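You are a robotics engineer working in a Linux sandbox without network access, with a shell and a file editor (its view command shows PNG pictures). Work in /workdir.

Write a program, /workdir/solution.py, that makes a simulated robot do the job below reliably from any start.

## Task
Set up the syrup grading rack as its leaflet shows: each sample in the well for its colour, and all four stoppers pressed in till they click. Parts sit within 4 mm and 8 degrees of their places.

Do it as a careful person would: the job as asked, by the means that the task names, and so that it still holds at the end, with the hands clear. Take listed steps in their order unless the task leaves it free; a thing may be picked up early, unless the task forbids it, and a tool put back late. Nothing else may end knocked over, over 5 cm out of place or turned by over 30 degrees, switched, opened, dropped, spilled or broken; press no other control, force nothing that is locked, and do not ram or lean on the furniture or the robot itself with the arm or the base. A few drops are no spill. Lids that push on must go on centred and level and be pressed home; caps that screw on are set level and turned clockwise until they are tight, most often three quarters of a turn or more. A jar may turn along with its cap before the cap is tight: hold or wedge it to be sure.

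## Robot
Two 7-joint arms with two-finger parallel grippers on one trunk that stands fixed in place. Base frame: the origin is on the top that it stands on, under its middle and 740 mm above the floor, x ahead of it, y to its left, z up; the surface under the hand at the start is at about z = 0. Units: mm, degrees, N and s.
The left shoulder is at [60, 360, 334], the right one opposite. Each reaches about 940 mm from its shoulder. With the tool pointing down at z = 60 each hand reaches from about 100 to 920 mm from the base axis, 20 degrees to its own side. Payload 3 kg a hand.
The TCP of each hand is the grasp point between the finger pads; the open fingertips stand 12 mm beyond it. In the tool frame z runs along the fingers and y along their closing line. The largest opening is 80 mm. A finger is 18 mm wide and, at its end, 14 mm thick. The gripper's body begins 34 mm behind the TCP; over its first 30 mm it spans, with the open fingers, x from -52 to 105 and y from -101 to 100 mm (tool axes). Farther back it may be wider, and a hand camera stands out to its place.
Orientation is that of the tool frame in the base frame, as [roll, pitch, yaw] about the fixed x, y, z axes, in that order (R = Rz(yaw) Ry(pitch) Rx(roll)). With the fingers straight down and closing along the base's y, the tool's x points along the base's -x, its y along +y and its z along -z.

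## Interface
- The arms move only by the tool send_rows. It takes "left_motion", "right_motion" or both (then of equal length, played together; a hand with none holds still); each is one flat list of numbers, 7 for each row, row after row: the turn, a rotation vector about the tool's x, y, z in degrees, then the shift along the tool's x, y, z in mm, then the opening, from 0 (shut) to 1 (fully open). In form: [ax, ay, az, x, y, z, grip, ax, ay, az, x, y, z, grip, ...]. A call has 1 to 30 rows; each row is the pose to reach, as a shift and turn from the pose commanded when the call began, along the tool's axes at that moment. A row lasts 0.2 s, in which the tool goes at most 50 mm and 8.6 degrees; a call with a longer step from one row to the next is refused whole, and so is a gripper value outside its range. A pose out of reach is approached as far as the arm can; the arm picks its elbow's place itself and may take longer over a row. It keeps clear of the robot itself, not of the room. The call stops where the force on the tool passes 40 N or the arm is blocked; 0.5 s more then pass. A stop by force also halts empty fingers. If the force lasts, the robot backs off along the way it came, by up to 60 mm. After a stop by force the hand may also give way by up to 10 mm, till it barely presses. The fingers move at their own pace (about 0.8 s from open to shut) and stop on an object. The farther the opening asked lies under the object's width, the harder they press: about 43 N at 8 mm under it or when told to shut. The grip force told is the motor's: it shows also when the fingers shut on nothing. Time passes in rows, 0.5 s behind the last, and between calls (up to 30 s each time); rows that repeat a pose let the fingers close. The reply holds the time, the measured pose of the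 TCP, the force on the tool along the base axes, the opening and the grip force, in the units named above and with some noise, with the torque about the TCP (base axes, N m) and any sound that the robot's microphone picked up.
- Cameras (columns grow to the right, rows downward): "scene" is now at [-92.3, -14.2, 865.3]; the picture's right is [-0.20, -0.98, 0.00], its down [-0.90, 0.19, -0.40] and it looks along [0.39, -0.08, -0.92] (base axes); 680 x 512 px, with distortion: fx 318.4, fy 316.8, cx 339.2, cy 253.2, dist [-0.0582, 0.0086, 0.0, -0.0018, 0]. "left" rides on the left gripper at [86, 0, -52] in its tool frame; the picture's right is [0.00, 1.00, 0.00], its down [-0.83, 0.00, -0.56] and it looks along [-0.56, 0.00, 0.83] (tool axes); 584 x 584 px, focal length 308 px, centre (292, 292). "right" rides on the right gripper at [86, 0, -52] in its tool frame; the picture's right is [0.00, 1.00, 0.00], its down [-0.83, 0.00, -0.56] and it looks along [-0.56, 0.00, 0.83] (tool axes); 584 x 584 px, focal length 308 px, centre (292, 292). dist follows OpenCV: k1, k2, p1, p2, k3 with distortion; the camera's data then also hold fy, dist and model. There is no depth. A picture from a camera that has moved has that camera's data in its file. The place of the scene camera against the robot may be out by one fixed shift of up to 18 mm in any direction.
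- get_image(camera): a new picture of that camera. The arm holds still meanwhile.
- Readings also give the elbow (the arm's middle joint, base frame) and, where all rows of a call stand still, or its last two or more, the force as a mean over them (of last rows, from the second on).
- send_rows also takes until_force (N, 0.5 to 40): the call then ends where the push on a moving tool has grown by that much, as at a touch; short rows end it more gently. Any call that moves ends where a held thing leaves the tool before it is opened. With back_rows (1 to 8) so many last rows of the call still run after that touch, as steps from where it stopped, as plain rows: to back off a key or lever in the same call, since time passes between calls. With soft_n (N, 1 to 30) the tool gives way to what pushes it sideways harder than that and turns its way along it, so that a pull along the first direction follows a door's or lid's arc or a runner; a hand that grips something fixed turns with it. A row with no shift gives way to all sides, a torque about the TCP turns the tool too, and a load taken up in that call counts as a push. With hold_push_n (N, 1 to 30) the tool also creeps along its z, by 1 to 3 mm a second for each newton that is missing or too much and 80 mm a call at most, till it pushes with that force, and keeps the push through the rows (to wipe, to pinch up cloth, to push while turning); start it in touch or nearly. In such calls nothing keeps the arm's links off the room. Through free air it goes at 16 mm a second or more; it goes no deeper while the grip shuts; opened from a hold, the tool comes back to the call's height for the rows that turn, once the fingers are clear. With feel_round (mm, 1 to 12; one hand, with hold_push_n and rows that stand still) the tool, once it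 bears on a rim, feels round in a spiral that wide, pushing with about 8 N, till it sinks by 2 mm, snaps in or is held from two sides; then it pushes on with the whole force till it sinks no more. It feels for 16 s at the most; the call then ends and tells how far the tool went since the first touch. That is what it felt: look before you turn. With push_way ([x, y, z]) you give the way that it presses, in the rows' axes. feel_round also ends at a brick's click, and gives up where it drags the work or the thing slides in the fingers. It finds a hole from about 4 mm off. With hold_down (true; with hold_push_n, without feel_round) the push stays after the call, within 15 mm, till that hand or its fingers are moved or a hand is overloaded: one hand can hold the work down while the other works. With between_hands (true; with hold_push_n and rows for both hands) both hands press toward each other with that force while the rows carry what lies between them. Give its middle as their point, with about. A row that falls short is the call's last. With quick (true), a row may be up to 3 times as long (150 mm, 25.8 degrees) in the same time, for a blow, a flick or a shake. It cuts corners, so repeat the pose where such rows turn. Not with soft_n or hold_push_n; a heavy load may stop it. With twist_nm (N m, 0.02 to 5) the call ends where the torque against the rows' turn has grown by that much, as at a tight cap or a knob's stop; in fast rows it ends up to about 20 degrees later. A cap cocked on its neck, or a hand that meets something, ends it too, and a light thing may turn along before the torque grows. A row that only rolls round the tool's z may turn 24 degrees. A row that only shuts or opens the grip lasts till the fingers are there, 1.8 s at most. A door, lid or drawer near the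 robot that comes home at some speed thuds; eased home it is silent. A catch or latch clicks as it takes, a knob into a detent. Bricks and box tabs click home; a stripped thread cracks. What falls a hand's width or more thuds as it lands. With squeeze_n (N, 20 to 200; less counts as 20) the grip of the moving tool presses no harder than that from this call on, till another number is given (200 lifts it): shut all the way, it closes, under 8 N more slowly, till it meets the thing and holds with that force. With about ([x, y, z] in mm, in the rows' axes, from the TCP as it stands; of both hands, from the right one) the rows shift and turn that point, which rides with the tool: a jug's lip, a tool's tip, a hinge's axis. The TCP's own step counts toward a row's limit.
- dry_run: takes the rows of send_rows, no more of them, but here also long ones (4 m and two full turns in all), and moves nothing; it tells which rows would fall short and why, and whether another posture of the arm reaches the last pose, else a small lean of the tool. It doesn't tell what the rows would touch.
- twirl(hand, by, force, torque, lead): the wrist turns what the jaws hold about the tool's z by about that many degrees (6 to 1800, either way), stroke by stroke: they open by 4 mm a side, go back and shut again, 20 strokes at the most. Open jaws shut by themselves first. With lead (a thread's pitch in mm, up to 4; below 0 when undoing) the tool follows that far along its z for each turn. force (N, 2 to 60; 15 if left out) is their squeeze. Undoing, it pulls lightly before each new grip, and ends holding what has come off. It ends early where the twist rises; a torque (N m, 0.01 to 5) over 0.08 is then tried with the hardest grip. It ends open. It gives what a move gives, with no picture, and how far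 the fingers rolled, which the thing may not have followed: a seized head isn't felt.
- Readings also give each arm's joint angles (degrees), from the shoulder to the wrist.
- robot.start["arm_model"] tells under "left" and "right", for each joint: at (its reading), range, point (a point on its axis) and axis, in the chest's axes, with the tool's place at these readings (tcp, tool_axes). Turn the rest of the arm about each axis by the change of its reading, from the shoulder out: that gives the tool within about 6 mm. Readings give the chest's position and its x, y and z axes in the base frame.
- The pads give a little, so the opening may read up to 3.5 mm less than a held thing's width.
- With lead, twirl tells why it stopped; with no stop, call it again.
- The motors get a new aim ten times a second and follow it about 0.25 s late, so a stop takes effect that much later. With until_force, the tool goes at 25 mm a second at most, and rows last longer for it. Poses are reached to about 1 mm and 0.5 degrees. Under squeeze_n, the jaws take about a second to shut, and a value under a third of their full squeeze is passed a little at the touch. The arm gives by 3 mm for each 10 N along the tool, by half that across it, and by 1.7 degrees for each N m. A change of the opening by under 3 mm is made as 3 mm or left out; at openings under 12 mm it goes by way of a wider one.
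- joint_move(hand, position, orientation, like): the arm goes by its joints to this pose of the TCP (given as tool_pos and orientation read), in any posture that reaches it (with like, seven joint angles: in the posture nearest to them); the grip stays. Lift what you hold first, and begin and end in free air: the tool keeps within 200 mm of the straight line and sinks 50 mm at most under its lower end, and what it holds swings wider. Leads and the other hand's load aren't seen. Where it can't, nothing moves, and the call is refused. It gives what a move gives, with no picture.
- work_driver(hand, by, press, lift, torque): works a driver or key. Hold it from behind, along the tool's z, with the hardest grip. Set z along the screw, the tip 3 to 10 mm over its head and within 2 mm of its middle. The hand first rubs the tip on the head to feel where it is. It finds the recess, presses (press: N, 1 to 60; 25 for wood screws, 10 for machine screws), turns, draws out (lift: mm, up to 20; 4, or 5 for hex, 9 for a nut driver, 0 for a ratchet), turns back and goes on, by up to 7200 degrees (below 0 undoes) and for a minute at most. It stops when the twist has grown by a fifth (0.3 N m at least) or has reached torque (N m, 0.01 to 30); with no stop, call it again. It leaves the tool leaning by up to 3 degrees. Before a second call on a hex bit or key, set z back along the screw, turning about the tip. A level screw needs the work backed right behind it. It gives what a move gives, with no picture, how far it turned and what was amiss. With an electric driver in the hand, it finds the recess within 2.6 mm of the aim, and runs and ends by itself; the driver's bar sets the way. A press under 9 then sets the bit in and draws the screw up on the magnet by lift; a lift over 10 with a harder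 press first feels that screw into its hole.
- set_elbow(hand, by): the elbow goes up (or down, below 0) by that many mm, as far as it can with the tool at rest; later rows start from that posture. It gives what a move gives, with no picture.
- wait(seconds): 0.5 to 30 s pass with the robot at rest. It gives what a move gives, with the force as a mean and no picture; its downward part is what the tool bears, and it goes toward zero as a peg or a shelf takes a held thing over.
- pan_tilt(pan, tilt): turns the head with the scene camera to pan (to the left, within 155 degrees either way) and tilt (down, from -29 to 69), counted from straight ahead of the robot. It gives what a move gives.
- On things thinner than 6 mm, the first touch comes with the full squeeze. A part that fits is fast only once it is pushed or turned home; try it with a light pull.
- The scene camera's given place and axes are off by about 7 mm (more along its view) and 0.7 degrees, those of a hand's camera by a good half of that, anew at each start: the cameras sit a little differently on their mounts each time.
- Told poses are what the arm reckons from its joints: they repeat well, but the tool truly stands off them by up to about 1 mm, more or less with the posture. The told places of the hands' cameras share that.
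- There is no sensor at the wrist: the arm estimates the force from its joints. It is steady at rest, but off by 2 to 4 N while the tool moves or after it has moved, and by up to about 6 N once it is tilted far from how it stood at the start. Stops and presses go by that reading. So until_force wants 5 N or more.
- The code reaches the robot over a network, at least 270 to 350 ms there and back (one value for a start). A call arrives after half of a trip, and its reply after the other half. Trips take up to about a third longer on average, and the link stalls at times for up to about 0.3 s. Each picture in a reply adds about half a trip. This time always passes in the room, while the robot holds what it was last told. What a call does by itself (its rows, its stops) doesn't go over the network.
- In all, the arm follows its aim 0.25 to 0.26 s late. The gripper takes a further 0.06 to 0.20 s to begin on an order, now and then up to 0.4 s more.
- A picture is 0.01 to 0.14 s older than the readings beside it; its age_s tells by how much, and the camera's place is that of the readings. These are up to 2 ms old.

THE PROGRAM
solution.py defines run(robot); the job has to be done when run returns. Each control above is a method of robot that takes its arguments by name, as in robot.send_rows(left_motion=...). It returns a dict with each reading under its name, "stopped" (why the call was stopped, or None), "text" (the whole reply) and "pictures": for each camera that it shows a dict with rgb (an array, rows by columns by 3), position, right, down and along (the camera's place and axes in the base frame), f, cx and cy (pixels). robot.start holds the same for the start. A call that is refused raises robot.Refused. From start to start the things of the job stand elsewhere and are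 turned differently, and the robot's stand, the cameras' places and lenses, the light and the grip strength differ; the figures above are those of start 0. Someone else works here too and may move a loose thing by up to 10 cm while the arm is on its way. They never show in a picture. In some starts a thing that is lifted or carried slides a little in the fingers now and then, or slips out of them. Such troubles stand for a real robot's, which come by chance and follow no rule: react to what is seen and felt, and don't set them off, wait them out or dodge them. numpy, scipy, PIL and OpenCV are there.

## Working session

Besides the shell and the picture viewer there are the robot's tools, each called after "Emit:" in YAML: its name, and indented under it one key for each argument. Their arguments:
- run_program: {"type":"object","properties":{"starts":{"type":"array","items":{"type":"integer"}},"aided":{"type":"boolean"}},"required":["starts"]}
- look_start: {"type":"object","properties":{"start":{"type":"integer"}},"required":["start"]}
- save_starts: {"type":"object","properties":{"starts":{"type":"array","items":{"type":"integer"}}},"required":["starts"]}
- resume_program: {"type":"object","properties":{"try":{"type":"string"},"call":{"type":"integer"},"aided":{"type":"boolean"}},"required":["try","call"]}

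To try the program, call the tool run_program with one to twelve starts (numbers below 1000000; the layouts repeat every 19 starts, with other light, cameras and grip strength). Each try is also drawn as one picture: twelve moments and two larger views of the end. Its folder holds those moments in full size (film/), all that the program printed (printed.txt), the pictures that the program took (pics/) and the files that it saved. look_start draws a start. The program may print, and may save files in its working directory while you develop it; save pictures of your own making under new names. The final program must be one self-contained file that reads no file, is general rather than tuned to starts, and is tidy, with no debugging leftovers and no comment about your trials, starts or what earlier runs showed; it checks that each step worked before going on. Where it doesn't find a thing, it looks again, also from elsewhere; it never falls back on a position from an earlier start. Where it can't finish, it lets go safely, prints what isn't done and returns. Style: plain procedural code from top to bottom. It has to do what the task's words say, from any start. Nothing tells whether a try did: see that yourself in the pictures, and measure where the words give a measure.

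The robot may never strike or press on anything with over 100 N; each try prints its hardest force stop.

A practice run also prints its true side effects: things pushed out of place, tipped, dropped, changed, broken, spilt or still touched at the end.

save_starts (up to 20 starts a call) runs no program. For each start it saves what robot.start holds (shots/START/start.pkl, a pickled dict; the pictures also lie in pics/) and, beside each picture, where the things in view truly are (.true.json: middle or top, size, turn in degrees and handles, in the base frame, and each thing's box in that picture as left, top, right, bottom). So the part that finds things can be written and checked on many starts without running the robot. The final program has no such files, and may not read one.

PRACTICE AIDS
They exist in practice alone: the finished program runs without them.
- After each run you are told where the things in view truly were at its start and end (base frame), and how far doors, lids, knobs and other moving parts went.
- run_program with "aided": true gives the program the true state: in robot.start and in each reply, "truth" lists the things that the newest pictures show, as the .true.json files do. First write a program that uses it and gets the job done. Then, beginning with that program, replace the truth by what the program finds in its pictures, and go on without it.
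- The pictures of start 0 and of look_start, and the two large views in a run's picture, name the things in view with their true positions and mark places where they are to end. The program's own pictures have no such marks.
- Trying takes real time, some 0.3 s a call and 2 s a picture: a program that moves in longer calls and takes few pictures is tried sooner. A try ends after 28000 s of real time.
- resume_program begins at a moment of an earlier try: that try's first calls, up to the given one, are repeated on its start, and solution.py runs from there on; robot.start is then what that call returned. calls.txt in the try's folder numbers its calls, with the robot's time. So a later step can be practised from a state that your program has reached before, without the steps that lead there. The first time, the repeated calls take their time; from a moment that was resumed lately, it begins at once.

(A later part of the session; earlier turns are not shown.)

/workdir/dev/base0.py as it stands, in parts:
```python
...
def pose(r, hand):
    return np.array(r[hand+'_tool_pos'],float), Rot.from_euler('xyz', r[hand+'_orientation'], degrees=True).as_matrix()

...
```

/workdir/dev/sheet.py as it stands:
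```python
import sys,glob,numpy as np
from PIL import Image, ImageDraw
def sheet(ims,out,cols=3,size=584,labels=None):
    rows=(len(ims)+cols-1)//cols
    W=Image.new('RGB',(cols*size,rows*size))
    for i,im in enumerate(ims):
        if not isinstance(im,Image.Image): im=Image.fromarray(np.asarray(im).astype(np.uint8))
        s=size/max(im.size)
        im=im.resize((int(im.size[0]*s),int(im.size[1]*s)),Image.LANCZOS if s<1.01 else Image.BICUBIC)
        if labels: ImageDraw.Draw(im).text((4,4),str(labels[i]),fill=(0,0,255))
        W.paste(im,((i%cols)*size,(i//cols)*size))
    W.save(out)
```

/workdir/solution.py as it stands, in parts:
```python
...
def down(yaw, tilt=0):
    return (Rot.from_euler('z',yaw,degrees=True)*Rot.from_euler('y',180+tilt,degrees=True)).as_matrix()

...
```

View /workdir/pics/a.png

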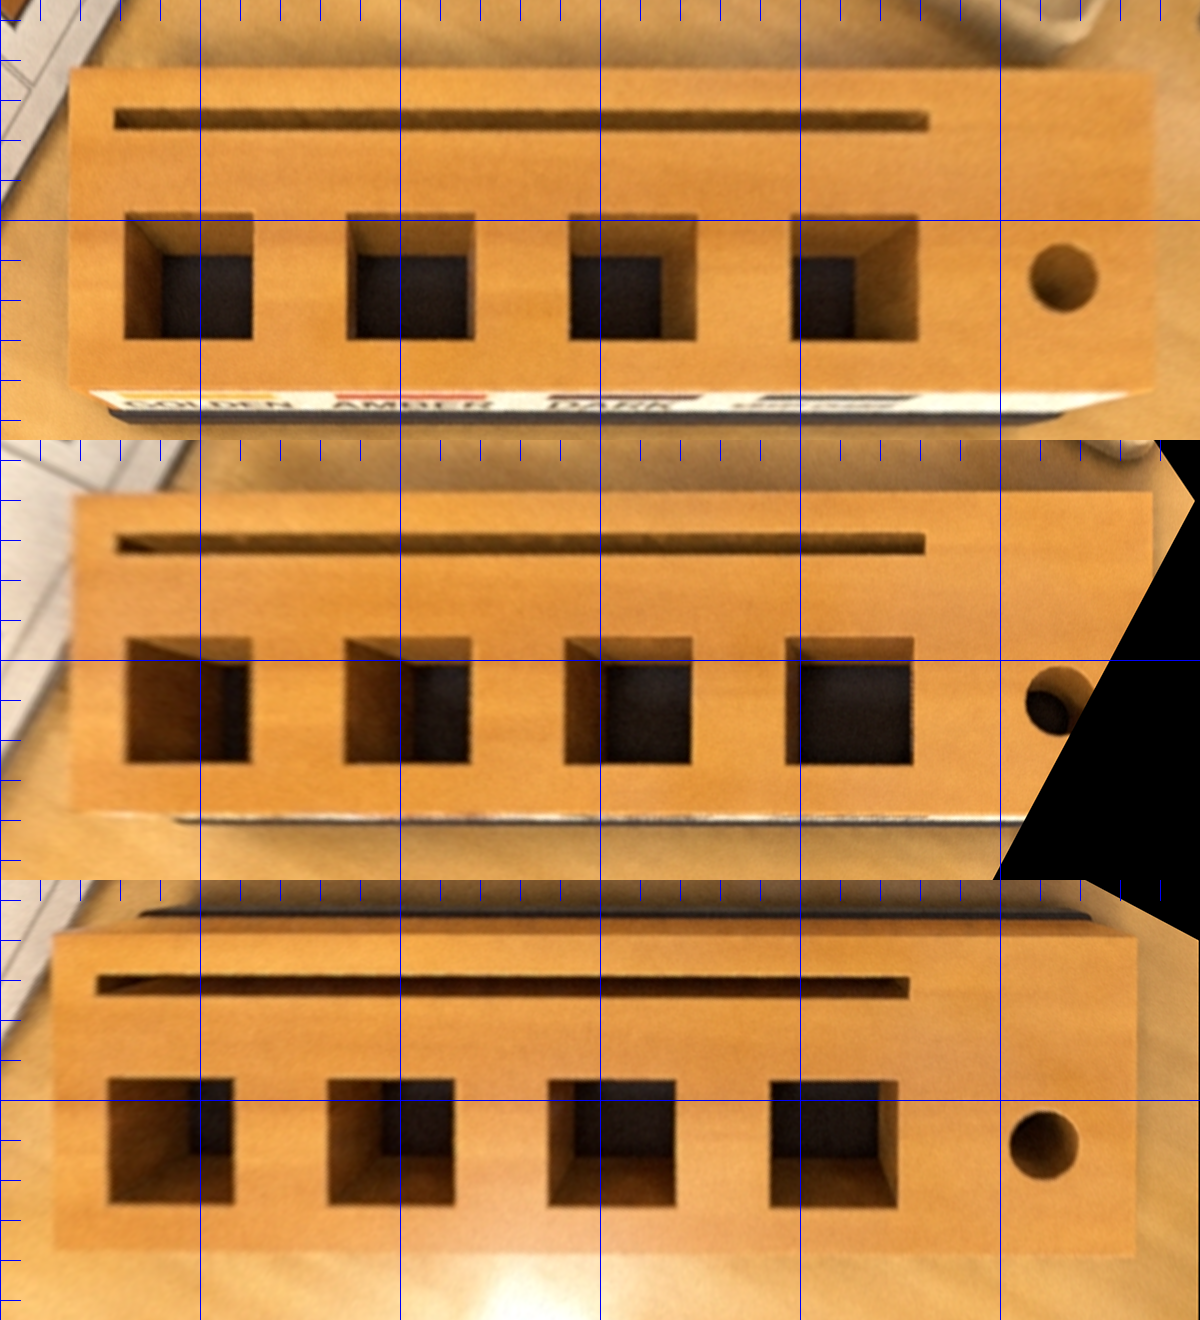

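View /workdir/pics/b.png

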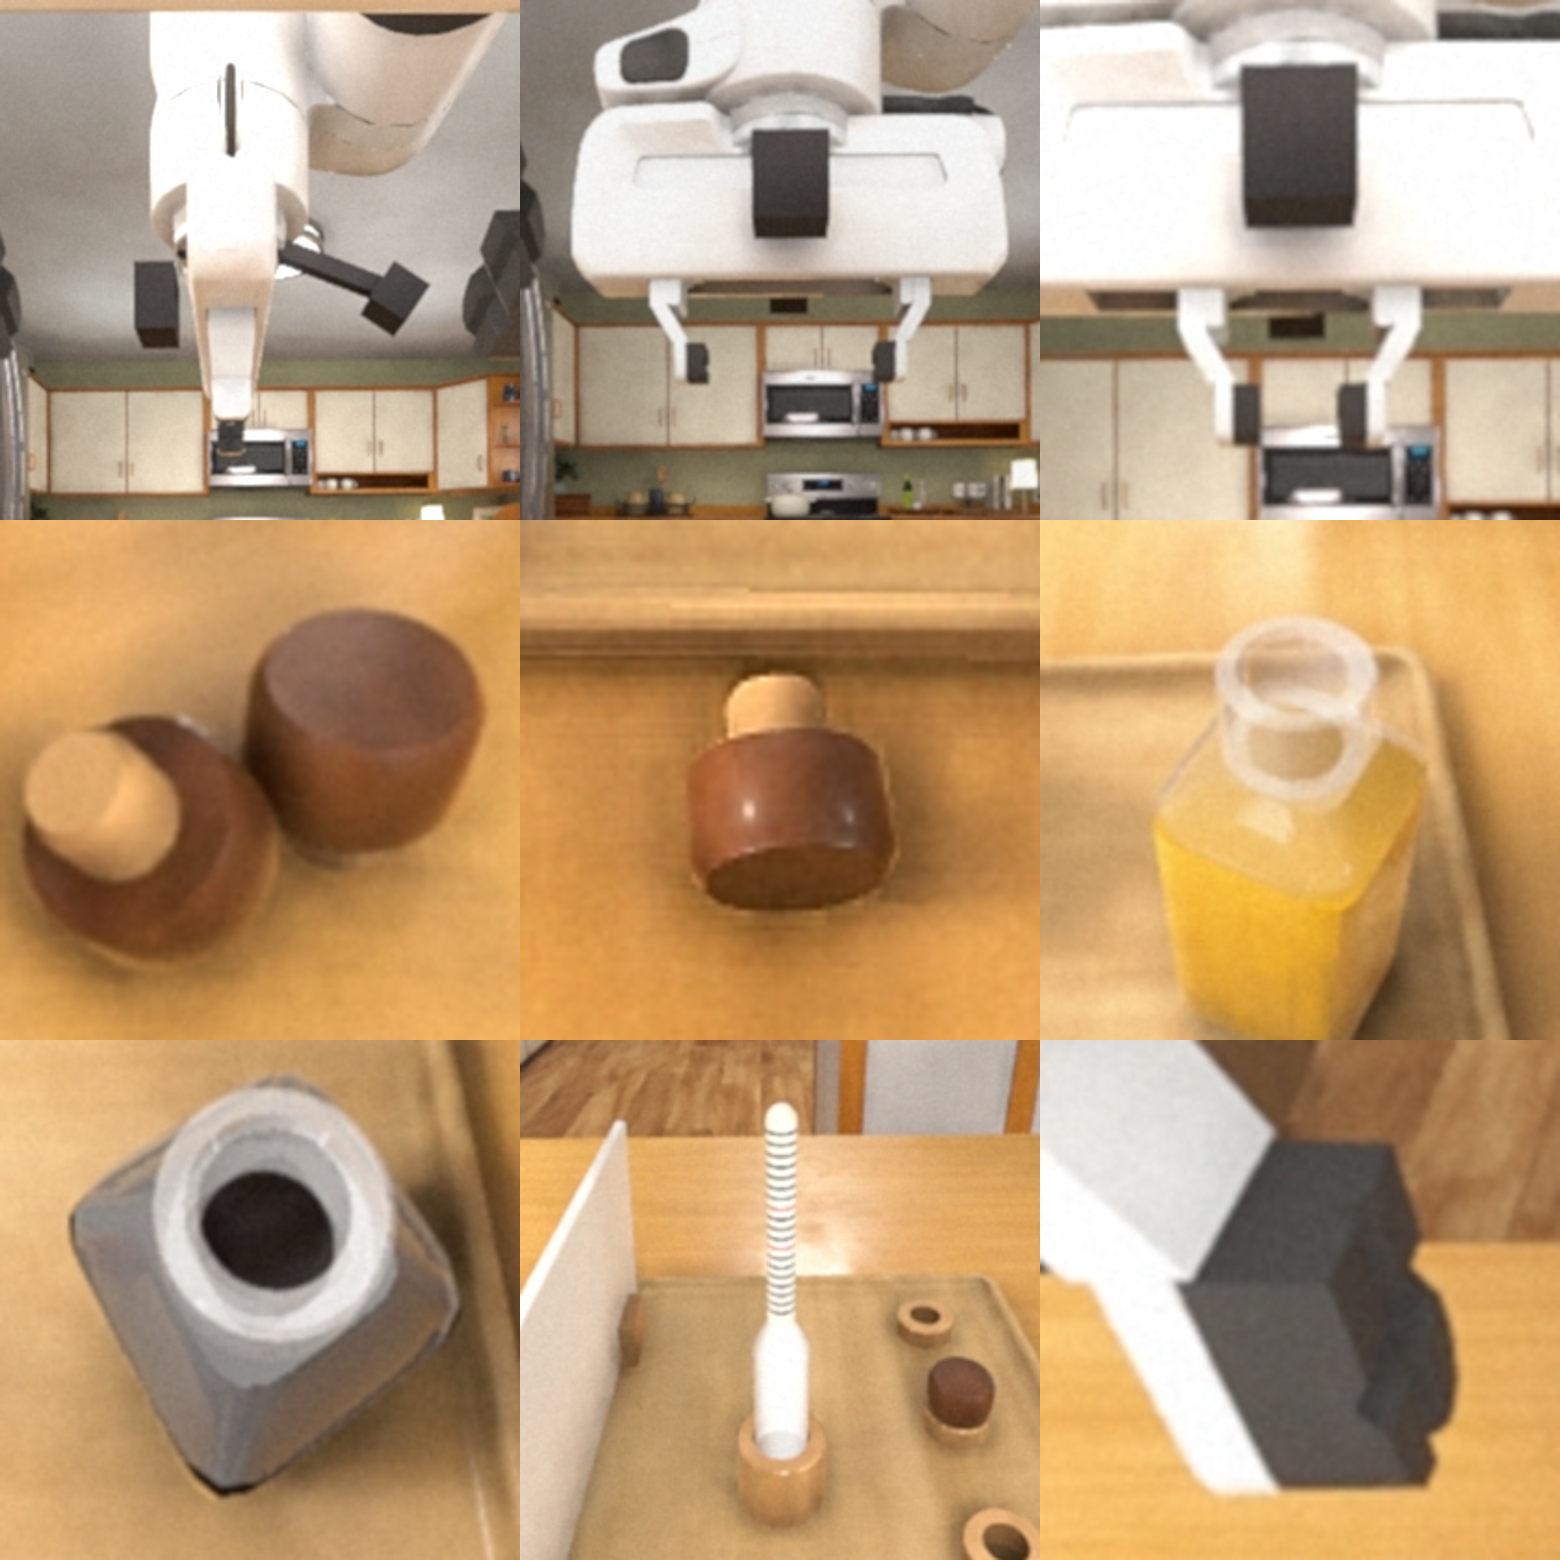

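```bash
cd /workdir; mkdir -p src; cat > src/10_head.py <<'E'
"""Sets up the syrup grading rack: four samples, four stoppers, the hydrometer, the backing plate.

Units are mm, degrees and N. A tool pose is a place with a heading (the way that the hand camera
faces) and a lean about the closing line (above 0 with the camera side up).
"""
from types import SimpleNamespace as Record

import cv2
import numpy as np
from scipy import ndimage
from scipy.optimize import least_squares
from scipy.spatial.transform import Rotation

HANDS = ("left", "right")
UP = np.array([0.0, 0.0, 1.0])

# The rack in its own frame: x runs from the golden well to the round hole, y toward the slot.
RACK_TOP, RACK_FLOOR, RACK_HALF = 40.0, 10.0, (135.0, 40.0)
WELLS, WELL_HALF = [(-105.0, -12.0), (-50.0, -12.0), (5.0, -12.0), (60.0, -12.0)], 15.8
HOLE, HOLE_RADIUS = (112.0, -12.0), 8.6
SLOT, SLOT_HALF = (-22.5, 27.0), (101.2, 2.6)

E
cat > src/20_geom.py <<'E'

# ---------------------------------------------------------------- geometry

def turn(axis, degrees):
    return Rotation.from_euler(axis, degrees, degrees=True).as_matrix()


def spin(vector):
    return Rotation.from_rotvec(vector, degrees=True).as_matrix()


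def spin_of(matrix):
    return Rotation.from_matrix(matrix).as_rotvec(degrees=True)


def tool_axes(heading, lean):
    return turn("z", heading) @ turn("y", 180.0 + lean)


def wrap(angle, period=360.0):
    return (angle + period / 2) % period - period / 2


def length(vector):
    return np.linalg.norm(vector, axis=-1)


def unit(vector):
    return vector / np.maximum(length(vector), 1e-9)[..., None]


def bearing(vector):
    return np.degrees(np.arctan2(vector[..., 1], vector[..., 0]))


def way(degrees):
    angle = np.radians(degrees)
    return np.stack([np.cos(angle), np.sin(angle), 0 * angle], -1)


def placed(pose, points):
    """Points of a level thing with the pose (x, y, z, yaw), in the base frame."""
    return np.asarray(points, float) @ turn("z", pose[3]).T + pose[:3]


def corners(low, high):
    return np.array([[x, y, z] for x in (low[0], high[0]) for y in (low[1], high[1])
                     for z in (low[2], high[2])], float)


def line_marks(start, end, count):
    """Marks along an edge: rows of a point and the edge's direction there."""
    start, end = np.array(start, float), np.array(end, float)
    share = (np.arange(count)[:, None] + 0.5) / count
    return np.hstack([start + share * (end - start), np.tile(unit(end - start), (count, 1))])


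def ring_marks(x, y, z, radius, count):
    angles = (np.arange(count) + 0.5) * 360.0 / count
    return np.hstack([radius * way(angles) + [x, y, z], way(angles + 90)])


def frame_marks(x, y, z, half_x, half_y, pitch, inset=1.5):
    """Marks round a level rectangle, counter-clockwise."""
    sides = []
    for angle, out, half in ((0, half_x, half_y), (90, half_y, half_x), (180, half_x, half_y), (270, half_y, half_x)):
        middle, along = np.array([x, y, z]) + out * way(angle), (half - inset) * way(angle + 90)
        sides.append(line_marks(middle - along, middle + along, max(2, int(2 * half / pitch))))
    return np.vstack(sides)


def moved_marks(marks, axes, origin):
    return np.hstack([marks[:, :3] @ axes.T + origin, marks[:, 3:6] @ axes.T])

E
cat > dev/m2.py <<'E'
import sys,pickle; sys.path.insert(0,'dev')
from sheet import *
exec(open('src/10_head.py').read()); exec(open('src/20_geom.py').read())
SH=pickle.load(open('runs/003_start14/shots.pkl','rb'))
def mkview(p):
    return Record(rgb=cv2.GaussianBlur(p['rgb'].astype(np.float32),(0,0),0.7),eye=np.array(p['position'],float),axes=Rotation.from_matrix(np.array([p['right'],p['down'],p['along']]).T).as_matrix(),f=p['f'],c=np.array([p['cx'],p['cy']]))
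def project(v,P,m):
    q=((P-v.eye)@v.axes-m[:3])@spin(m[3:])
    return v.f*q[:,:2]/q[:,2:]+v.c-OFF
OFF=0.5
def rack(d):
    M=[frame_marks(-105+55*i,-12,40,d[0],d[0],3) for i in range(4)]+[ring_marks(d[1],d[2],40,d[3],24),frame_marks(d[4],d[5],40,d[6],d[7],5)[:0]]
    M+=[line_marks([d[4]-95,d[5]-d[7],40],[d[4]+95,d[5]-d[7],40],30),line_marks([d[4]+95,d[5]+d[7],40],[d[4]-95,d[5]+d[7],40],30),line_marks([d[4]+d[6],d[5]-1,40],[d[4]+d[6],d[5]+1,40],3),line_marks([d[4]-d[6],d[5]+1,40],[d[4]-d[6],d[5]-1,40],3)]
    M+=[line_marks([d[8],-35,40],[d[8],35,40],12),line_marks([d[9],-35,40],[d[9],35,40],12),line_marks([-130,d[10],40],[130,d[10],40],30),line_marks([-130,d[11],40],[130,d[11],40],30)]
    return np.vstack(M)
def rack(d):
    M=[]
    for i in range(4):
        for a in (0,90,180,270):
            c=np.array([-105+55*i,-12,40])+d[0]*way(a); M.append(line_marks(c-13*way(a+90),c+13*way(a+90),8))
    M+=[ring_marks(d[1],d[2],40,d[3],24)]
    M+=[line_marks([d[4]-95,d[5]-d[7],40],[d[4]+95,d[5]-d[7],40],30),line_marks([d[4]+95,d[5]+d[7],40],[d[4]-95,d[5]+d[7],40],30),line_marks([d[4]+d[6],d[5]-1,40],[d[4]+d[6],d[5]+1,40],3),line_marks([d[4]-d[6],d[5]+1,40],[d[4]-d[6],d[5]-1,40],3)]
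    M+=[line_marks([d[8],-35,40],[d[8],35,40],12),line_marks([d[9],-35,40],[d[9],35,40],12),line_marks([-130,d[10],40],[130,d[10],40],30),line_marks([-130,d[11],40],[130,d[11],40],30)]
    return np.vstack(M)
V=[mkview(SH[i][2]['pictures']['left']) for i in (10,11,12,13,14)]
x0=np.r_[328,-8,0,-152, np.zeros(6), 15.8,112,-12,8.6,-22.5,27,101.2,2.6,-135,135,-40,40]
x=x0.copy(); x[4:7]=0
sig=np.r_[9,9,1,9,4,4,4,.5,.5,.5,np.ones(12)]
def pts(x,v):
    M=moved_marks(rack(x[10:]),turn('z',x[3]),x[:3]); return project(v,M[:,:3],x[4:10]),project(v,M[:,:3]+M[:,3:],x[4:10])
for it,r in enumerate((8,6,4,2,1.5,1.5)):
    T=[]
    for v in V:
        a,b=pts(x,v); t=unit(b-a); n=np.c_[t[:,1],-t[:,0]]
        s=np.arange(-r-1,r+1.01,.5); g=(a[:,None]+n[:,None]*s[None,:,None]).astype(np.float32)
        pr=np.stack([ndimage.map_coordinates(v.rgb[...,c],[g[...,1],g[...,0]],order=3) for c in range(3)],-1)
        d=length(pr[:,2:]-pr[:,:-2]); k=np.argmax(d[:,1:-1],1)+1; i=np.arange(len(k))
        A,B,C=d[i,k-1],d[i,k],d[i,k+1]; off=s[1:-1][k]+.5*.5*(A-C)/np.minimum(A-2*B+C,-1e-6)
        ok=(B>=A)&(B>=C)&(B>5)&(a>3).all(1)&(a<580).all(1)&(a[:,1]<385)
        T.append((a+n*off[:,None],n,ok))
    def res(x):
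        return np.concatenate([((pts(x,v)[0]-t)*n).sum(1)[ok] for v,(t,n,ok) in zip(V,T)]+[(x-x0)/(sig*np.r_[np.ones(10),np.ones(12)*(1 if it>2 else .001)])*.2])
    x=least_squares(res,x,loss='soft_l1' if it<2 else 'cauchy',f_scale=r/5).x
    print(r,np.median(abs(res(x))).round(3),x[:10].round(2))
print(x[10:].round(2))
for v,(t,n,ok) in zip(V,T):
    e=((pts(x,v)[0]-t)*n).sum(1); print(ok.sum(),np.median(abs(e[ok])).round(2), np.linalg.lstsq(n[ok&(abs(e)<1)],e[ok&(abs(e)<1)])[0].round(2))
E
python3 dev/m2.py
```

```text
8 0.319 [ 3.2691e+02 -7.5700e+00 -6.1800e+00 -1.5540e+02  7.6300e+00 -3.8700e+00
  6.6100e+00 -1.9000e-01 -1.8800e+00  2.7100e+00]
6 0.237 [ 327.16   -7.65   -6.31 -153.72    4.96   -4.64    6.64   -0.34   -0.86
    1.35]
4 0.214 [ 327.19   -7.74   -5.15 -153.45    4.49   -4.14    5.57   -0.37   -0.7
    1.13]
2 0.169 [ 327.18   -7.75   -1.53 -153.84    5.06   -2.07    2.59   -0.36   -0.91
    1.46]
1.5 0.16 [ 327.16   -7.74   -0.75 -154.01    5.33   -1.58    1.94   -0.35   -1.01
    1.6 ]
1.5 0.161 [ 327.15   -7.74   -0.74 -154.07    5.42   -1.57    1.94   -0.35   -1.05
    1.65]
[  15.85  112.12  -12.04    8.57  -22.48   27.02  101.07    2.63 -134.83
  134.93  -40.36   39.87]
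293 0.16 [ 0.16 -0.03]
290 0.17 [ 0.22 -0.1 ]
256 0.19 [-0.25 -0.14]
252 0.16 [-0.11  0.09]
291 0.14 [0.04 0.14]
```

```bash
cd /workdir; cat > dev/m3.py <<'E'
import sys,pickle,re,time; sys.path.insert(0,'dev')
exec(open('src/10_head.py').read()); exec(open('src/20_geom.py').read())
np.set_printoptions(precision=1,suppress=True,linewidth=150)
def arm_of(start,hand):
    m=start['arm_model'][hand]; ch=np.array(start['chest position'])
    ax=unit(np.array(m['axis']))
    K=np.array([np.cross(np.eye(3),a) for a in ax])
    return Record(zero=np.array(m['at']),range=np.array(m['range']),points=np.array(m['point'])+ch,axes=ax,K=K,KK=K@K,tcp=np.array(m['tcp'])+ch,tool=Rotation.from_matrix(np.array(m['tool_axes']).T).as_matrix())
def fk(a,q):
    t=np.radians(q-a.zero)[:,None,None]; Rs=np.eye(3)+np.sin(t)*a.K+(1-np.cos(t))*a.KK
    R=np.eye(3); s=np.zeros(3); P=np.empty((7,3)); A=np.empty((7,3))
    for i in range(7):
        P[i]=R@a.points[i]+s; A[i]=R@a.axes[i]; R=R@Rs[i]; s=P[i]-R@a.points[i]
    return R@a.tcp+s,R@a.tool,P,A
def step(a,q,p,R,W):
    for _ in range(3):
        t,T,P,A=fk(a,q)
        e=np.r_[(p-t)/300,Rotation.from_matrix(R@T.T).as_rotvec()]
        J=np.vstack([np.cross(A,t-P).T/300,A.T])*W
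        q=q+W*np.degrees(J.T@np.linalg.solve(J@J.T+1e-4*np.eye(6),e))
    return q
for run,s in (('002_start13',13),('003_start14',14)):
    st=pickle.load(open(f'shots/{s}/start.pkl','rb'))
    arms={h:arm_of(st,h) for h in HANDS}; Q={h:arms[h].zero for h in HANDS}
    for l in open(f'runs/{run}/printed.txt'):
        if not re.match(r'(left|right) \[',l): continue
        h=l.split()[0]; g=re.findall(r'\[([^\]]*)\]',l); p=np.array(eval(g[1])); R=turn('xyz',eval(g[2])); q=np.array(eval(g[3])); a=arms[h]
        p0,R0,_,_=fk(a,Q[h]); rv=spin_of(R0.T@R); qq=Q[h]
        for u in np.linspace(0,1,21)[1:]: qq=step(a,qq,p0+(p-p0)*u,R0@spin(rv*u),np.ones(7))
        t,T,P,A=fk(a,q)
        print(h[0],p,'fkerr',(t-p),'q',q,'pred-q',qq-q); Q[h]=q
E
python3 dev/m3.py | cut -c1-170
```

```text
r [ 399.8 -249.7  329.6] fkerr [-0.   0.1  0.4] q [ 16.8 -34.3   1.1 151.9   0.7  62.2  17.5] pred-q [ 0.5  0.  -0.5  0.1 -0.3 -0.1  0.2]
l [400.  400.3 329.7] fkerr [0.2 0.1 0.3] q [ -4.  -37.4  -2.6 154.   -1.7  63.2  -5.2] pred-q [-0.   0.   0.1  0.  -0.   0.  -0.1]
r [379.1 130.7 260.4] fkerr [-0.2  0.3  0.3] q [ 24.3   9.2  36.9 122.7 -33.6  44.9  83.6] pred-q [-0.   0.  -0.   0.   0.1 -0.1 -0.1]
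r [470.5  39.3 219.8] fkerr [-0.8  0.5  0. ] q [ 17.3   8.9  28.5 130.8 -45.   30.5  81.9] pred-q [-0.4  0.1  0.3 -0.1 -0.2  0.1  0. ]
r [469.9 220.3 220. ] fkerr [ 0.8 -0.2  0. ] q [ 34.7  33.   28.2  96.  -49.1  51.1  88.4] pred-q [-0.7  0.2  1.   0.  -0.5  0.2  0.2]
r [430.8  39.9 129.2] fkerr [-0.4  0.1 -0.2] q [ 26.6  17.5  20.2 133.  -65.1  25.7 103.7] pred-q [-1.1  0.1  1.2 -0.1 -0.4  0.4  0.2]
r [430.3 220.4 129.5] fkerr [-0.5 -0.2 -0.5] q [ 38.3  38.3  25.4 100.8 -57.1  44.5  99.6] pred-q [ 0.6 -0.2 -0.8 -0.1  0.6 -0.2 -0.3]
r [329.9 140.1 169.2] fkerr [ 0.  -0.2 -0.1] q [ 17.9  22.6  44.6 122.6 -23.9  43.   77.8] pred-q [-0.9  0.4  1.  -0.1 -0.8  0.2  0.5]
r [279.6 139.4 130.1] fkerr [-0.2  0.3 -0.1] q [ 21.2  25.2  44.3 126.9 -28.1  38.2  85.8] pred-q [ 1.2 -0.5 -1.2  0.1  1.  -0.3 -0.7]
r [250.3 -99.  200.5] fkerr [0.  0.1 0.3] q [ 19.2 -33.7  40.8 166.6  31.4  44.6  31.5] pred-q [-0.5 -0.2  0.6 -0.   0.5  0.1 -0.3]
r [ 223.  -159.3  118.5] fkerr [-0.4  0.1 -0.3] q [ -5.5 -84.8  90.9 173.7  90.1  85.    0.5] pred-q [ 29.2  60.4 -48.5   5.3 -49.6 -59.5  24.9]
r [ 222.9 -160.9  116.6] fkerr [0.1 0.1 0.1] q [ -5.5 -84.6  91.3 173.9  90.5  84.7   0.3] pred-q [ 0.  -0.1  0.1 -0.  -0.   0.1  0.1]
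r [ 250.3 -199.7  200.8] fkerr [-0.1  0.2 -0. ] q [-16.6 -95.5  70.9 173.2  71.6  97.6 -10. ] pred-q [ 2.1  5.7 -1.8  0.4 -2.4 -5.6  1.7]
l [321.1 361.3 195.3] fkerr [ 0. -0. -0.] q [-46.8 -66.5  61.3 173.8  59.1  69.4 -40.9] pred-q [ 46.   24.2 -60.4   4.9 -58.4 -25.9  40.2]
l [321.4 361.3 195.5] fkerr [-0.1 -0.2  0.1] q [-46.9 -66.4  61.2 173.7  59.   69.5 -41. ] pred-q [-0.1  0.1  0.  -0.  -0.  -0.  -0.1]
l [400.8 500.1 400.1] fkerr [ 0.4 -0.   0.3] q [ -7.6 -35.3 -12.2 141.4  -7.3  73.4 -15.5] pred-q [ 0.1 -0.1 -0.1  0.1 -0.1 -0.   0. ]
r [ 419.6 -329.7  329.6] fkerr [-0.2  0.  -0.1] q [  5.4 -33.6  -0.6 151.5  -0.2  61.9   5. ] pred-q [ 0.1  0.  -0.1 -0.  -0.1 -0.   0.1]
r [ 400.2 -331.1  300. ] fkerr [0.5 0.4 0.2] q [  5.4 -35.5  -0.5 157.3  -0.3  58.1   5.2] pred-q [-0.  -0.1  0.   0.1 -0.  -0.  -0.1]
l [399.7 -99.5 269.9] fkerr [-0.  -0.1  0.2] q [  90.8    1.5  -41.1  135.3   98.7   33.2 -124.7] pred-q [ 8.   0.3 -8.1  0.   0.3  0.3 -0.1]
r [ 399.8 -329.7  300. ] fkerr [ 0.1 -0.1 -0.3] q [ 23.5 -37.2 -18.1 157.1 -12.5  59.3 -74.9] pred-q [ 0.4 -0.1 -0.3 -0.  -0.2  0.1  0.3]
r [ 399.8 -329.8  299.9] fkerr [-0.1 -0.4 -0. ] q [ 23.3 -37.2 -17.8 157.1 -12.7  59.4 -74.5] pred-q [ 0.1  0.  -0.  -0.   0.1  0.   0. ]
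r [ 399.8 -329.8  299.9] fkerr [-0.1 -0.4 -0. ] q [ 23.3 -37.2 -17.8 157.1 -12.7  59.4 -74.5] pred-q [ 0.   0.  -0.  -0.   0.1  0.  -0. ]
r [ 400.8 -330.2  299.8] fkerr [ 0.1 -0.4  0.1] q [ 23.4 -37.1 -18.2 157.  -12.4  59.2 -74.8] pred-q [ 0.  -0.  -0.   0.1  0.  -0.1 -0.1]
r [ 399.8 -330.2  300.6] fkerr [-0.2 -0.3  0.1] q [ 23.4 -37.1 -18.  156.8 -12.4  59.9 -74.7] pred-q [ 0.   0.  -0.   0.  -0.  -0.1 -0. ]
r [ 398.8 -600.2  399.9] fkerr [0.  0.  0.1] q [ -8.2 -28.1 -23.3 134.4 -11.1  72.2 -25.3] pred-q [ 0.6 -0.1 -0.5 -0.  -0.2  0.1  0.2]
l [ 299.2 -100.4  250.9] fkerr [ 0.   0.2 -0.4] q [ 87.9   1.1 -25.4 130.2   0.6  49.    1.8] pred-q [ 2.6 -0.  -2.6  0.   0.1 -0.1 -0. ]
l [ 189.9 -189.6   90.2] fkerr [ 0.2  0.1 -0.5] q [ 94.9  26.6 -17.5 123.6  15.1  31.8   6.1] pred-q [-2.  -0.4  1.9  0.1 -1.8 -0.3  1.2]
l [ 190.3 -190.2   59.3] fkerr [-0.2  0.2 -0.2] q [ 82.2  29.5  -5.1 123.2   5.5  27.4 -47.2] pred-q [ 0.  -0.  -0.  -0.  -0.  -0.  -0.1]
l [ 189.9 -190.3  200.1] fkerr [ 0.3 -0.   0.4] q [ 89.9  13.  -13.4 123.    4.   44.3 -15.5] pred-q [-0.4  0.   0.5 -0.  -0.1  0.   0.1]
l [ 333.7 -200.2  199.3] fkerr [ 0.1  0.3 -0.1] q [ 79.7  22.5 -17.  109.5   8.8  49.5 -31.7] pred-q [-0.6 -0.   0.6 -0.  -0.2 -0.   0.2]
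l [ 332.8 -199.7  190.6] fkerr [ 0.6  0.6 -0.9] q [ 62.8  17.4   3.5 125.6  49.8  14.2 -70.9] pred-q [ 1.2 -0.1 -1.2 -0.1  0.7  0.2 -0.4]
l [328.6  -0.2 189.8] fkerr [0.3 0.1 0.1] q [ 65.1  -3.3 -12.  146.3  -0.6  36.9 -36.3] pred-q [ 1.6 -0.  -1.6 -0.  -0.1  0.   0.1]
l [330.3  -0.2 150.7] fkerr [ 0.3 -0.3  0.5] q [ 64.8   2.5 -11.5 146.8   0.2  30.9 -36.8] pred-q [ 0.4  0.  -0.4  0.   0.1 -0.   0. ]
l [330.5   0.2 149.8] fkerr [ 0.1  0.3 -0.3] q [ 64.8   2.6 -11.6 147.1   0.8  30.3   7.7] pred-q [ 1.4 -0.  -1.3 -0.   0.1  0.  -0.1]
l [330.    0.3 149.6] fkerr [-0.2 -0.6  0.3] q [ 64.9   2.6 -11.6 147.    1.4  30.5  51.9] pred-q [ 1.4  0.  -1.4  0.   0.1  0.1 -0.1]
l [330.   -0.2 150.1] fkerr [-0.1 -0.  -0.2] q [ 65.1   2.6 -11.8 147.    1.2  30.5  97.4] pred-q [ 1.3 -0.  -1.3  0.   0.1 -0.  -0.2]
l [329.6  -0.2 150. ] fkerr [-0.  -0.3  0.4] q [136.9  19.7 -80.  145.2  34.5  36.3 118.6] pred-q [-70.3 -17.1  66.8   1.9 -33.1  -5.9  23.5]
l [352.4 200.1 130.2] fkerr [ 0.2 -0.3  0.3] q [ 145.2   28.8 -103.9  164.2   53.6   35.9   81.5] pred-q [  9.6  -9.2 -12.2   1.8 -14.1  -7.2   9.7]
l [353.  235.5 109.9] fkerr [-0.1  0.4 -0.1] q [ 142.3   18.9 -106.1  167.8   46.7   24.8   36.4] pred-q [ 2.3 -1.7 -3.   0.4 -3.4 -1.4  2.3]
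l [353.7 236.1 109.9] fkerr [0.6 0.1 0.5] q [ 142.2   18.6 -106.6  167.6   46.2   25.    -8.5] pred-q [ 6.8 -4.1 -8.8  1.1 -8.7 -3.1  6. ]
```

```bash
cd /workdir; cat > src/25_shapes.py <<'E'

# ---------------------------------------------------------------- things

def lathe(profile, count=24):
    """Vertices of a body of revolution from (radius, z) pairs."""
    return np.vstack([radius * way(np.arange(count) * 360.0 / count) + z * UP for radius, z in profile])


def skin(low, high, pitch):
    """Points all over the faces of a box."""
    ticks = [np.linspace(a, b, max(2, int((b - a) / pitch) + 2)) for a, b in zip(low, high)]
    grid = np.stack(np.meshgrid(*ticks), -1).reshape(-1, 3)
    return grid[((grid == low) | (grid == high)).any(1)]


def rod(radius, low, high, pitch=5.0, count=12):
    return lathe([(radius, z) for z in np.linspace(low, high, int((high - low) / pitch) + 2)], count)


def leaflet_face():
    across, up = np.meshgrid(np.linspace(-210, 210, 43), np.linspace(0, 1, 29))
    return np.stack([across, 96 * up, 265 * up], -1).reshape(-1, 3)


def tray_points():
    rim = frame_marks(0, -3, 12, 114, 99, 5, 0)[:, :3]
    sockets = [lathe([(11, 14)], 8) + [x, -63, 0] for x in (-72, -24, 24, 72)]
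    clips = [skin((x - 12, 55, 6), (x + 12, 75, 20), 8) for x in (-70, 70)]
    return np.vstack([rim, rim - [0, 0, 6], rod(12, 6, 30)] + sockets + clips)


CLOUDS = {
    "rack": skin((-137, -42, 0), (137, 42, RACK_TOP), 8),
    "sample": np.vstack([skin((-15, -15, 0), (15, 15, 54), 6), rod(10.5, 56, 73), [[0, 0, 73]]]),
    "stopper": np.vstack([rod(11.5, -7, 7), rod(5.5, -16, -9, count=6), [[0, 0, 7]]]),
    "hydrometer": np.vstack([rod(8, 0, 55, count=8), rod(4, 58, 131, 4, 4)]),
    "plate": skin((-100, -2, 0), (100, 2, 90), 7),
    "leaflet": leaflet_face(),
    "tray": tray_points(),
}


def new_thing(kind, origin, axes=np.eye(3)):
    return Record(kind=kind, origin=np.array(origin, float), axes=axes, home=False)


def cloud_of(thing):
    return CLOUDS[thing.kind] @ thing.axes.T + thing.origin


def obstacles(job, without=()):
    """Points on everything that is known to stand about."""
    clouds = [cloud_of(thing) for thing in job.things if not any(thing is other for other in without)]
    return np.vstack(clouds + [job.clutter])


def hand_boxes(opening):
    """The hand as boxes (low, high) in the tool frame: fingers, body, lead, camera and wrist."""
    boxes = []
    for half_x, inner, outer, low, high in ((9.5, 0, 15, -6, 12), (10, 2, 21, -18, -6), (11, 6, 27, -34, -18)):
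        boxes.append([(-half_x, opening / 2 + inner, low), (half_x, opening / 2 + outer, high)])
        boxes.append([(-half_x, -opening / 2 - outer, low), (half_x, -opening / 2 - inner, high)])
    boxes += [[(-23, -102, -60), (23, 102, -34)], [(-32, -102, -150), (32, 102, -60)],
              [(-53, -17, -97), (-23, 17, -48)], [(23, -9, -106), (80, 9, -70)],
              [(70, -17, -97), (110, 17, -48)], [(-46, -46, -260), (46, 46, -100)]]
    return np.array(boxes, float)


def box_gap(boxes, origin, axes, points):
    """The least distance from boxes that ride with a tool to the points and to the table."""
    middle, half = boxes.mean(1), (boxes[:, 1] - boxes[:, 0]) / 2
    over_table = (origin[2] + middle @ axes[2] - half @ np.abs(axes[2])).min()
    local = ((points - origin) @ axes).astype(np.float32)
    local = local[((local > boxes[:, 0].min(0) - 40) & (local < boxes[:, 1].max(0) + 40)).all(1)]
    if not len(local):
        return min(over_table, 40.0)
    out = np.abs(local[:, None] - middle.astype(np.float32)) - half.astype(np.float32)
    gaps = length(np.maximum(out, 0)) + np.minimum(out.max(-1), 0)
    return min(over_table, gaps.min(), 40.0)

E
cat > src/30_motion.py <<'E'

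# ---------------------------------------------------------------- arms

class Setback(Exception):
    """A step didn't work out as planned."""


def new_arm(start, hand):
    model, chest = start["arm_model"][hand], np.array(start["chest position"])
    axes = unit(np.array(model["axis"], float))
    cross = np.array([np.cross(np.eye(3), axis) for axis in axes])
    points = np.array(model["point"], float) + chest
    return Record(hand=hand, side=1 if hand == "left" else -1, zero=np.array(model["at"], float),
                  limits=np.array(model["range"], float), points=points, axes=axes, cross=cross,
                  shoulder=points[0] * [1, 1, 0], tcp=np.array(model["tcp"], float) + chest,
                  tool=Rotation.from_matrix(np.array(model["tool_axes"], float).T).as_matrix(),
                  opening=80.0, load=None, mount=np.zeros(6), pose=None, parked=False)


def forward(arm, joints):
    """The tool's place and axes, and each joint's point and axis, at these joint angles."""
    angles = np.radians(joints - arm.zero)[:, None, None]
    steps = np.eye(3) + np.sin(angles) * arm.cross + (1 - np.cos(angles)) * (arm.cross @ arm.cross)
    rotation, shift, points, axes = np.eye(3), np.zeros(3), np.empty((7, 3)), np.empty((7, 3))
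    for i in range(7):
        points[i], axes[i] = rotation @ arm.points[i] + shift, rotation @ arm.axes[i]
        rotation = rotation @ steps[i]
        shift = points[i] - rotation @ arm.points[i]
    return rotation @ arm.tcp + shift, rotation @ arm.tool, points, axes


def posture_after(arm, joints, poses, points=None):
    """The joint angles after these poses, or None where a joint runs out or a link meets a point."""
    tall = None if points is None else points[points[:, 2] > 60]
    for pose in poses:
        goal, before = tool_axes(pose[3], pose[4]), joints
        for _ in range(3):
            tcp, tool, hinges, axes = forward(arm, joints)
            error = np.r_[(pose[:3] - tcp) / 300, np.radians(spin_of(goal @ tool.T))]
            jacobian = np.vstack([np.cross(axes, tcp - hinges).T / 300, axes.T])
            joints = joints + np.degrees(jacobian.T @ np.linalg.solve(jacobian @ jacobian.T + 1e-4 * np.eye(6), error))
        spare = np.minimum(joints - arm.limits[:, 0], arm.limits[:, 1] - joints)
        if spare.min() < 2.5 or joints[3] < 38 or length(error) > 0.01 or np.abs(joints - before).max() > 35:
            return None
        links = hinges[3] + np.linspace(0, 1, 6)[:, None] * (hinges[4] - hinges[3])
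        if links[:, 2].min() < 90:
            return None
        if tall is not None and len(tall) and length(tall[:, None] - links[links[:, 2] < 350]).min(initial=99) < 85:
            return None
    return joints


def tool_now(job, arm):
    return np.array(job.now[arm.hand + "_tool_pos"], float), turn("xyz", job.now[arm.hand + "_orientation"])


def joints_now(job, arm):
    return np.array(job.now[arm.hand + "_joint angles"], float)


def width_now(job, arm):
    return job.now[arm.hand + "_grip_width"]


def pose_now(job, arm):
    """The measured pose as (x, y, z, heading, lean), the heading counted on through whole turns."""
    place, axes = tool_now(job, arm)
    near = bearing(place - arm.shoulder) + arm.side * joints_now(job, arm)[6] if arm.pose is None else arm.pose[3]
    heading = near + wrap(bearing(axes[:, 1]) - 90 - near)
    return np.r_[place, heading, np.degrees(np.arctan2(axes[2, 0], -axes[2, 2]))]


def shifted(pose, shift):
    return pose + np.r_[shift, 0, 0]


def leg(start, end, pace=40.0):
    """Poses from start to end that begin and end gently, at most pace mm apart."""
    change = end - start
    rows = max(length(change[:3]) / pace, length(change[3:]) / 7.5)
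    count = int(np.ceil(rows * 1.2)) + (rows > 1)
    weights = np.minimum(1.0, 0.5 * np.minimum(np.arange(count) + 1, count - np.arange(count)))
    return [start + share * change for share in np.cumsum(weights) / weights.sum()] if count else [end]


def route(arm, start, end, height, timing):
    """Up to a height, across while keeping off the shoulder, and down. The hand turns early, on the way or late."""
    top = max(height, start[2], end[2])
    first, last = np.r_[start[:2], top, start[3:]], np.r_[end[:2], top, end[3:]]
    middle = {"early": np.r_[first[:3], last[3:]], "late": np.r_[last[:3], first[3:]]}.get(timing)
    stops = [start, first, last, end] if middle is None else [start, first, middle, last, end]
    poses = []
    for a, b in zip(stops, stops[1:]):
        if np.abs(a - b).max() < 0.05:
            continue
        near = [min(length(pose[:2] - arm.shoulder[:2]), 350.0) for pose in (a, b)]
        for pose in leg(a, b, 36.0):
            share = length(pose[:2] - a[:2]) / max(length(b[:2] - a[:2]), 1e-6)
            out = pose[:2] - arm.shoulder[:2]
            pose[:2] += unit(out) * max(0.0, near[0] + share * (near[1] - near[0]) - length(out))
            poses.append(pose)
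    return poses or [end]


def headings_for(arm, pose):
    """The pose with its heading put into the range of the arm's last joint."""
    facing = bearing(pose[:3] - arm.shoulder)
    middle = facing + arm.side * arm.limits[6].mean()
    return np.r_[pose[:3], middle + wrap(pose[3] - middle), pose[4]]


def gap_at(boxes, pose, points):
    return box_gap(boxes, pose[:3], tool_axes(pose[3], pose[4]), points)


def find_route(arm, joints, start, end, points, boxes):
    """The lowest route that the joints can follow and that clears everything: (poses, joints at its end)."""
    end = headings_for(arm, end)
    under = -min((boxes @ tool_axes(0, lean)[2]).min() for lean in (start[4], end[4]))
    near = length(end[:2] - start[:2]) < 100 and abs(end[3] - start[3]) < 30
    for clear in (30.0, 65.0) * near + (115.0, 160.0, 210.0, 300.0):
        for timing in ("along", "late", "early"):
            poses = route(arm, start, end, clear + max(under, 12.0), timing)
            crossing = [pose for pose in poses
                        if min(np.abs(pose - other)[[0, 1, 3, 4]].max() for other in (start, end)) > 1]
            if all(gap_at(boxes, pose, points) > 14 for pose in crossing):
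                reached = posture_after(arm, joints, poses, points)
                if reached is not None:
                    return poses, reached
    return None, None


def rows_for(job, arm, poses):
    place, axes = tool_now(job, arm)
    rows = [np.r_[spin_of(axes.T @ tool_axes(pose[3], pose[4])), axes.T @ (pose[:3] - place), arm.opening / 80]
            for pose in poses]
    return {arm.hand + "_motion": [float(value) for value in np.concatenate(rows)]}


def send(job, arm, poses, **options):
    """Plays poses in one call and returns why it was stopped, if it was."""
    job.now = job.robot.send_rows(**rows_for(job, arm, poses), **options)
    arm.pose, arm.parked = poses[-1], False
    if job.now["stopped"] or length(tool_now(job, arm)[0] - arm.pose[:3]) > 3:
        arm.pose = np.r_[tool_now(job, arm)[0], pose_now(job, arm)[3:] if len(poses) > 8 else arm.pose[3:]]
    return job.now["stopped"]


def follow(job, arm, poses):
    """Plays a path through free air."""
    calls = -(-len(poses) // 22)
    for part in np.array_split(np.array(poses), calls):
        stopped = send(job, arm, list(part))
        if stopped or length(tool_now(job, arm)[0] - part[-1][:3]) > 6:
            arm.pose = pose_now(job, arm)
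            raise Setback(f"the {arm.hand} arm didn't get to {part[-1].round()} ({stopped})")


def go_straight(job, arm, pose, pace=40.0):
    follow(job, arm, leg(pose_now(job, arm), pose, pace))


def reachable(job, arm, poses):
    """Asks the robot whether the arm gets through these poses from where it is."""
    keep = np.unique(np.linspace(0, len(poses) - 1, min(len(poses), 30)).round().astype(int))
    try:
        return "fall short" not in job.robot.dry_run(**rows_for(job, arm, [poses[i] for i in keep]))["text"]
    except job.robot.Refused:
        return False


def carried_boxes(arm):
    """The hand's boxes, and one round its load."""
    boxes = hand_boxes(max(arm.opening, 30.0))
    if arm.load is None:
        return boxes
    cloud = CLOUDS[arm.load.thing.kind] @ arm.load.axes.T + arm.load.origin
    return np.concatenate([boxes, [[cloud.min(0), cloud.max(0)]]])


def travel(job, arm, pose):
    """Brings the hand to a pose over whatever stands about, the other arm being put away first."""
    for other in job.arms:
        if other is not arm:
            park(job, other)
    points = obstacles(job, [arm.load.thing] if arm.load else [])
    poses, _ = find_route(arm, joints_now(job, arm), pose_now(job, arm), pose, points, carried_boxes(arm))
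    if poses is None:
        raise Setback(f"the {arm.hand} arm has no way to {pose.round()}")
    follow(job, arm, poses)


def park_pose(arm):
    return np.r_[arm.shoulder + 470 * way(arm.side * 58.0) + 360 * UP, arm.side * 30.0, 0.0]


def park_joints(arm):
    return np.array([-58.0, -18.0, 0.0, 135.0, 0.0, 63.0, -28.0])


def park(job, arm):
    """Puts the arm away to its own side, with the elbow up."""
    if arm.parked:
        return
    goal = park_pose(arm)
    for pose in (np.r_[pose_now(job, arm)[:2], 360.0, pose_now(job, arm)[3:]], goal):
        poses = route(arm, pose_now(job, arm), pose, 360.0, "along")
        for part in np.array_split(np.array(poses), -(-len(poses) // 22)):
            if send(job, arm, list(part)) or length(tool_now(job, arm)[0] - part[-1][:3]) > 6:
                break
    if np.abs(joints_now(job, arm) - park_joints(arm)).max() > 8:
        orientation = Rotation.from_matrix(tool_axes(*goal[3:])).as_euler("xyz", degrees=True)
        job.now = job.robot.joint_move(hand=arm.hand, position=goal[:3].tolist(), orientation=orientation.tolist(),
                                       like=park_joints(arm).tolist())
    arm.pose, arm.parked = goal, True


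def set_opening(job, arm, opening, **options):
    arm.opening = opening
    pose = arm.pose
    job.now = job.robot.send_rows(**{arm.hand + "_motion": [0.0] * 6 + [opening / 80]}, **options)
    arm.pose = pose


def settle(job, arm, pose, tolerance=0.2):
    """Corrects the hand till it reads as standing at the pose."""
    for _ in range(5):
        place, axes = tool_now(job, arm)
        if length((place - pose[:3])[:2]) < tolerance and abs(place[2] - pose[2]) < 1 \
                and length(spin_of(axes.T @ tool_axes(*pose[3:]))) < tolerance:
            return
        go_straight(job, arm, pose, 20.0)

E
cat > dev/build.sh <<'E'
#!/bin/bash
# usage: build.sh [extra files]  -> solution.py
cd /workdir; cat src/*.py "$@" > solution.py; python3 -m py_compile solution.py
E
chmod +x dev/build.sh
cat > dev/x_test1.py <<'E'

import pickle
def run(robot):
    job = Record(robot=robot, now=robot.start, arms=[new_arm(robot.start, h) for h in HANDS], things=[], clutter=np.zeros((0,3)))
    np.set_printoptions(precision=2, suppress=True, linewidth=150)
    L,R=job.arms
    for a in job.arms:
        park(job,a); print(joints_now(job,a), pose_now(job,a), job.now['time'])
    for a in job.arms:
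        for goal in ([350,0,200,-20*a.side,0],[352,1,180,-20*a.side,0],[300,50,190,40*a.side,25]):
            goal=np.array(goal,float)
            travel(job,a,goal); print('travel',pose_now(job,a)-goal,joints_now(job,a), job.now['time'])
            for k in range(4):
                go_straight(job,a,goal); p,ax=tool_now(job,a); print('   ',p-goal[:3],spin_of(ax.T@tool_axes(*goal[3:])))
            for k in range(2):
                job.now=robot.wait(seconds=0.5); p,ax=tool_now(job,a); print('  w',p-goal[:3],spin_of(ax.T@tool_axes(*goal[3:])),job.now[a.hand+'_ft_force'])
    park(job,R); print(joints_now(job,R))
    for a,goals in ((R,[[92,189,50,h,0] for h in (30,60,90,120,150)]+[[92,189,50,h,l] for h in (0,180) for l in (-20,20)]),(L,[[113,-194,25,h,0] for h in (-30,-60,-90,-120,-150)]+[[200,-298,25,-60,0]])):
        for g in goals:
            poses,q=find_route(a,joints_now(job,a),pose_now(job,a),np.array(g,float),np.zeros((0,3)),hand_boxes(40))
            if poses is None: print(g,None); continue
            keep = np.unique(np.linspace(0, len(poses) - 1, min(len(poses), 30)).round().astype(int))
            print(g,q,robot.dry_run(**rows_for(job, a, [poses[i] for i in keep]))["text"])
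    robot.get_image(camera='scene')
E
dev/build.sh dev/x_test1.py
```

```text
(no output)
```

Emit:
run_program:
  starts: [7]

```text
start 7: the program crashed; ended at 19 s after 7 calls; force stops 0; side effects: none; picture: runs/004_start7/film.png
truly, at the start (base frame, mm): grading rack middle [309.0, -125.0, 20.0], turned -15.0 degrees; golden syrup sample middle [289.0, 42.0, 43.0], turned 128.0 degrees; amber syrup sample middle [186.0, 111.0, 37.0], turned 3.0 degrees; dark syrup sample middle [396.0, 152.0, 43.0], turned 93.0 degrees; very dark syrup sample middle [372.0, 95.0, 43.0], turned -112.0 degrees; hydrometer middle [335.0, -469.0, 72.0], turned -89.0 degrees; backing plate middle [398.0, -468.0, 51.0], turned -89.0 degrees; stopper middle [333.0, -412.0, 18.0], turned -75.0 degrees; stopper middle [299.0, -467.0, 18.0], turned 29.0 degrees; stopper middle [163.0, -480.0, 12.0], turned 125.0 degrees; stopper middle [244.0, -513.0, 18.0], turned -24.0 degrees; syrup grading leaflet middle [592.0, -212.0, 133.0], turned -88.0 degrees; sample tray middle [355.0, 86.0, 6.0], turned -89.0 degrees
truly, at the end (base frame, mm): grading rack middle [309.0, -125.0, 20.0], turned -15.0 degrees; golden syrup sample middle [289.0, 42.0, 43.0], turned 128.0 degrees; amber syrup sample middle [186.0, 111.0, 37.0], turned 3.0 degrees; dark syrup sample middle [396.0, 152.0, 43.0], turned 93.0 degrees; very dark syrup sample middle [372.0, 95.0, 43.0], turned -112.0 degrees; hydrometer middle [335.0, -469.0, 72.0], turned -89.0 degrees; backing plate middle [398.0, -468.0, 51.0], turned -89.0 degrees; stopper middle [333.0, -412.0, 18.0], turned -75.0 degrees; stopper middle [299.0, -467.0, 18.0], turned 29.0 degrees
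[-56.8 -14.6  -1.1 130.5  -0.4  64.  -27.5] [308.9 758.7 360.2  30.2  -0.1] 12.2
[-57.7 -14.5  -0.3 130.5  -0.1  63.9 -27.9] [ 309.3 -758.6  359.7  -30.    -0.1] 18.7
Traceback (most recent call last):
  File "solution.py", line 421, in run
    travel(job,a,goal); print('travel',pose_now(job,a)-goal,joints_now(job,a), job.now['time'])
    ~~~~~~^^^^^^^^^^^^
  File "solution.py", line 363, in travel
    poses, _ = find_route(arm, joints_now(job, arm), pose_now(job, arm), pose, points, carried_boxes(arm))
               ~~~~~~~~~~^^^^^^^^^^^^^^^^^^^^^^^^^^^^^^^^^^^^^^^^^^^^^^^^^^^^^^^^^^^^^^^^^^^^^^^^^^^^^^^^^
  File "solution.py", line 297, in find_route
    for clear in (30.0, 65.0) * near + (115.0, 160.0, 210.0, 300.0):
                 ~~~~~~~~~~~~~^~~~~~
TypeError: can't multiply sequence by non-int of type 'numpy.bool'
```

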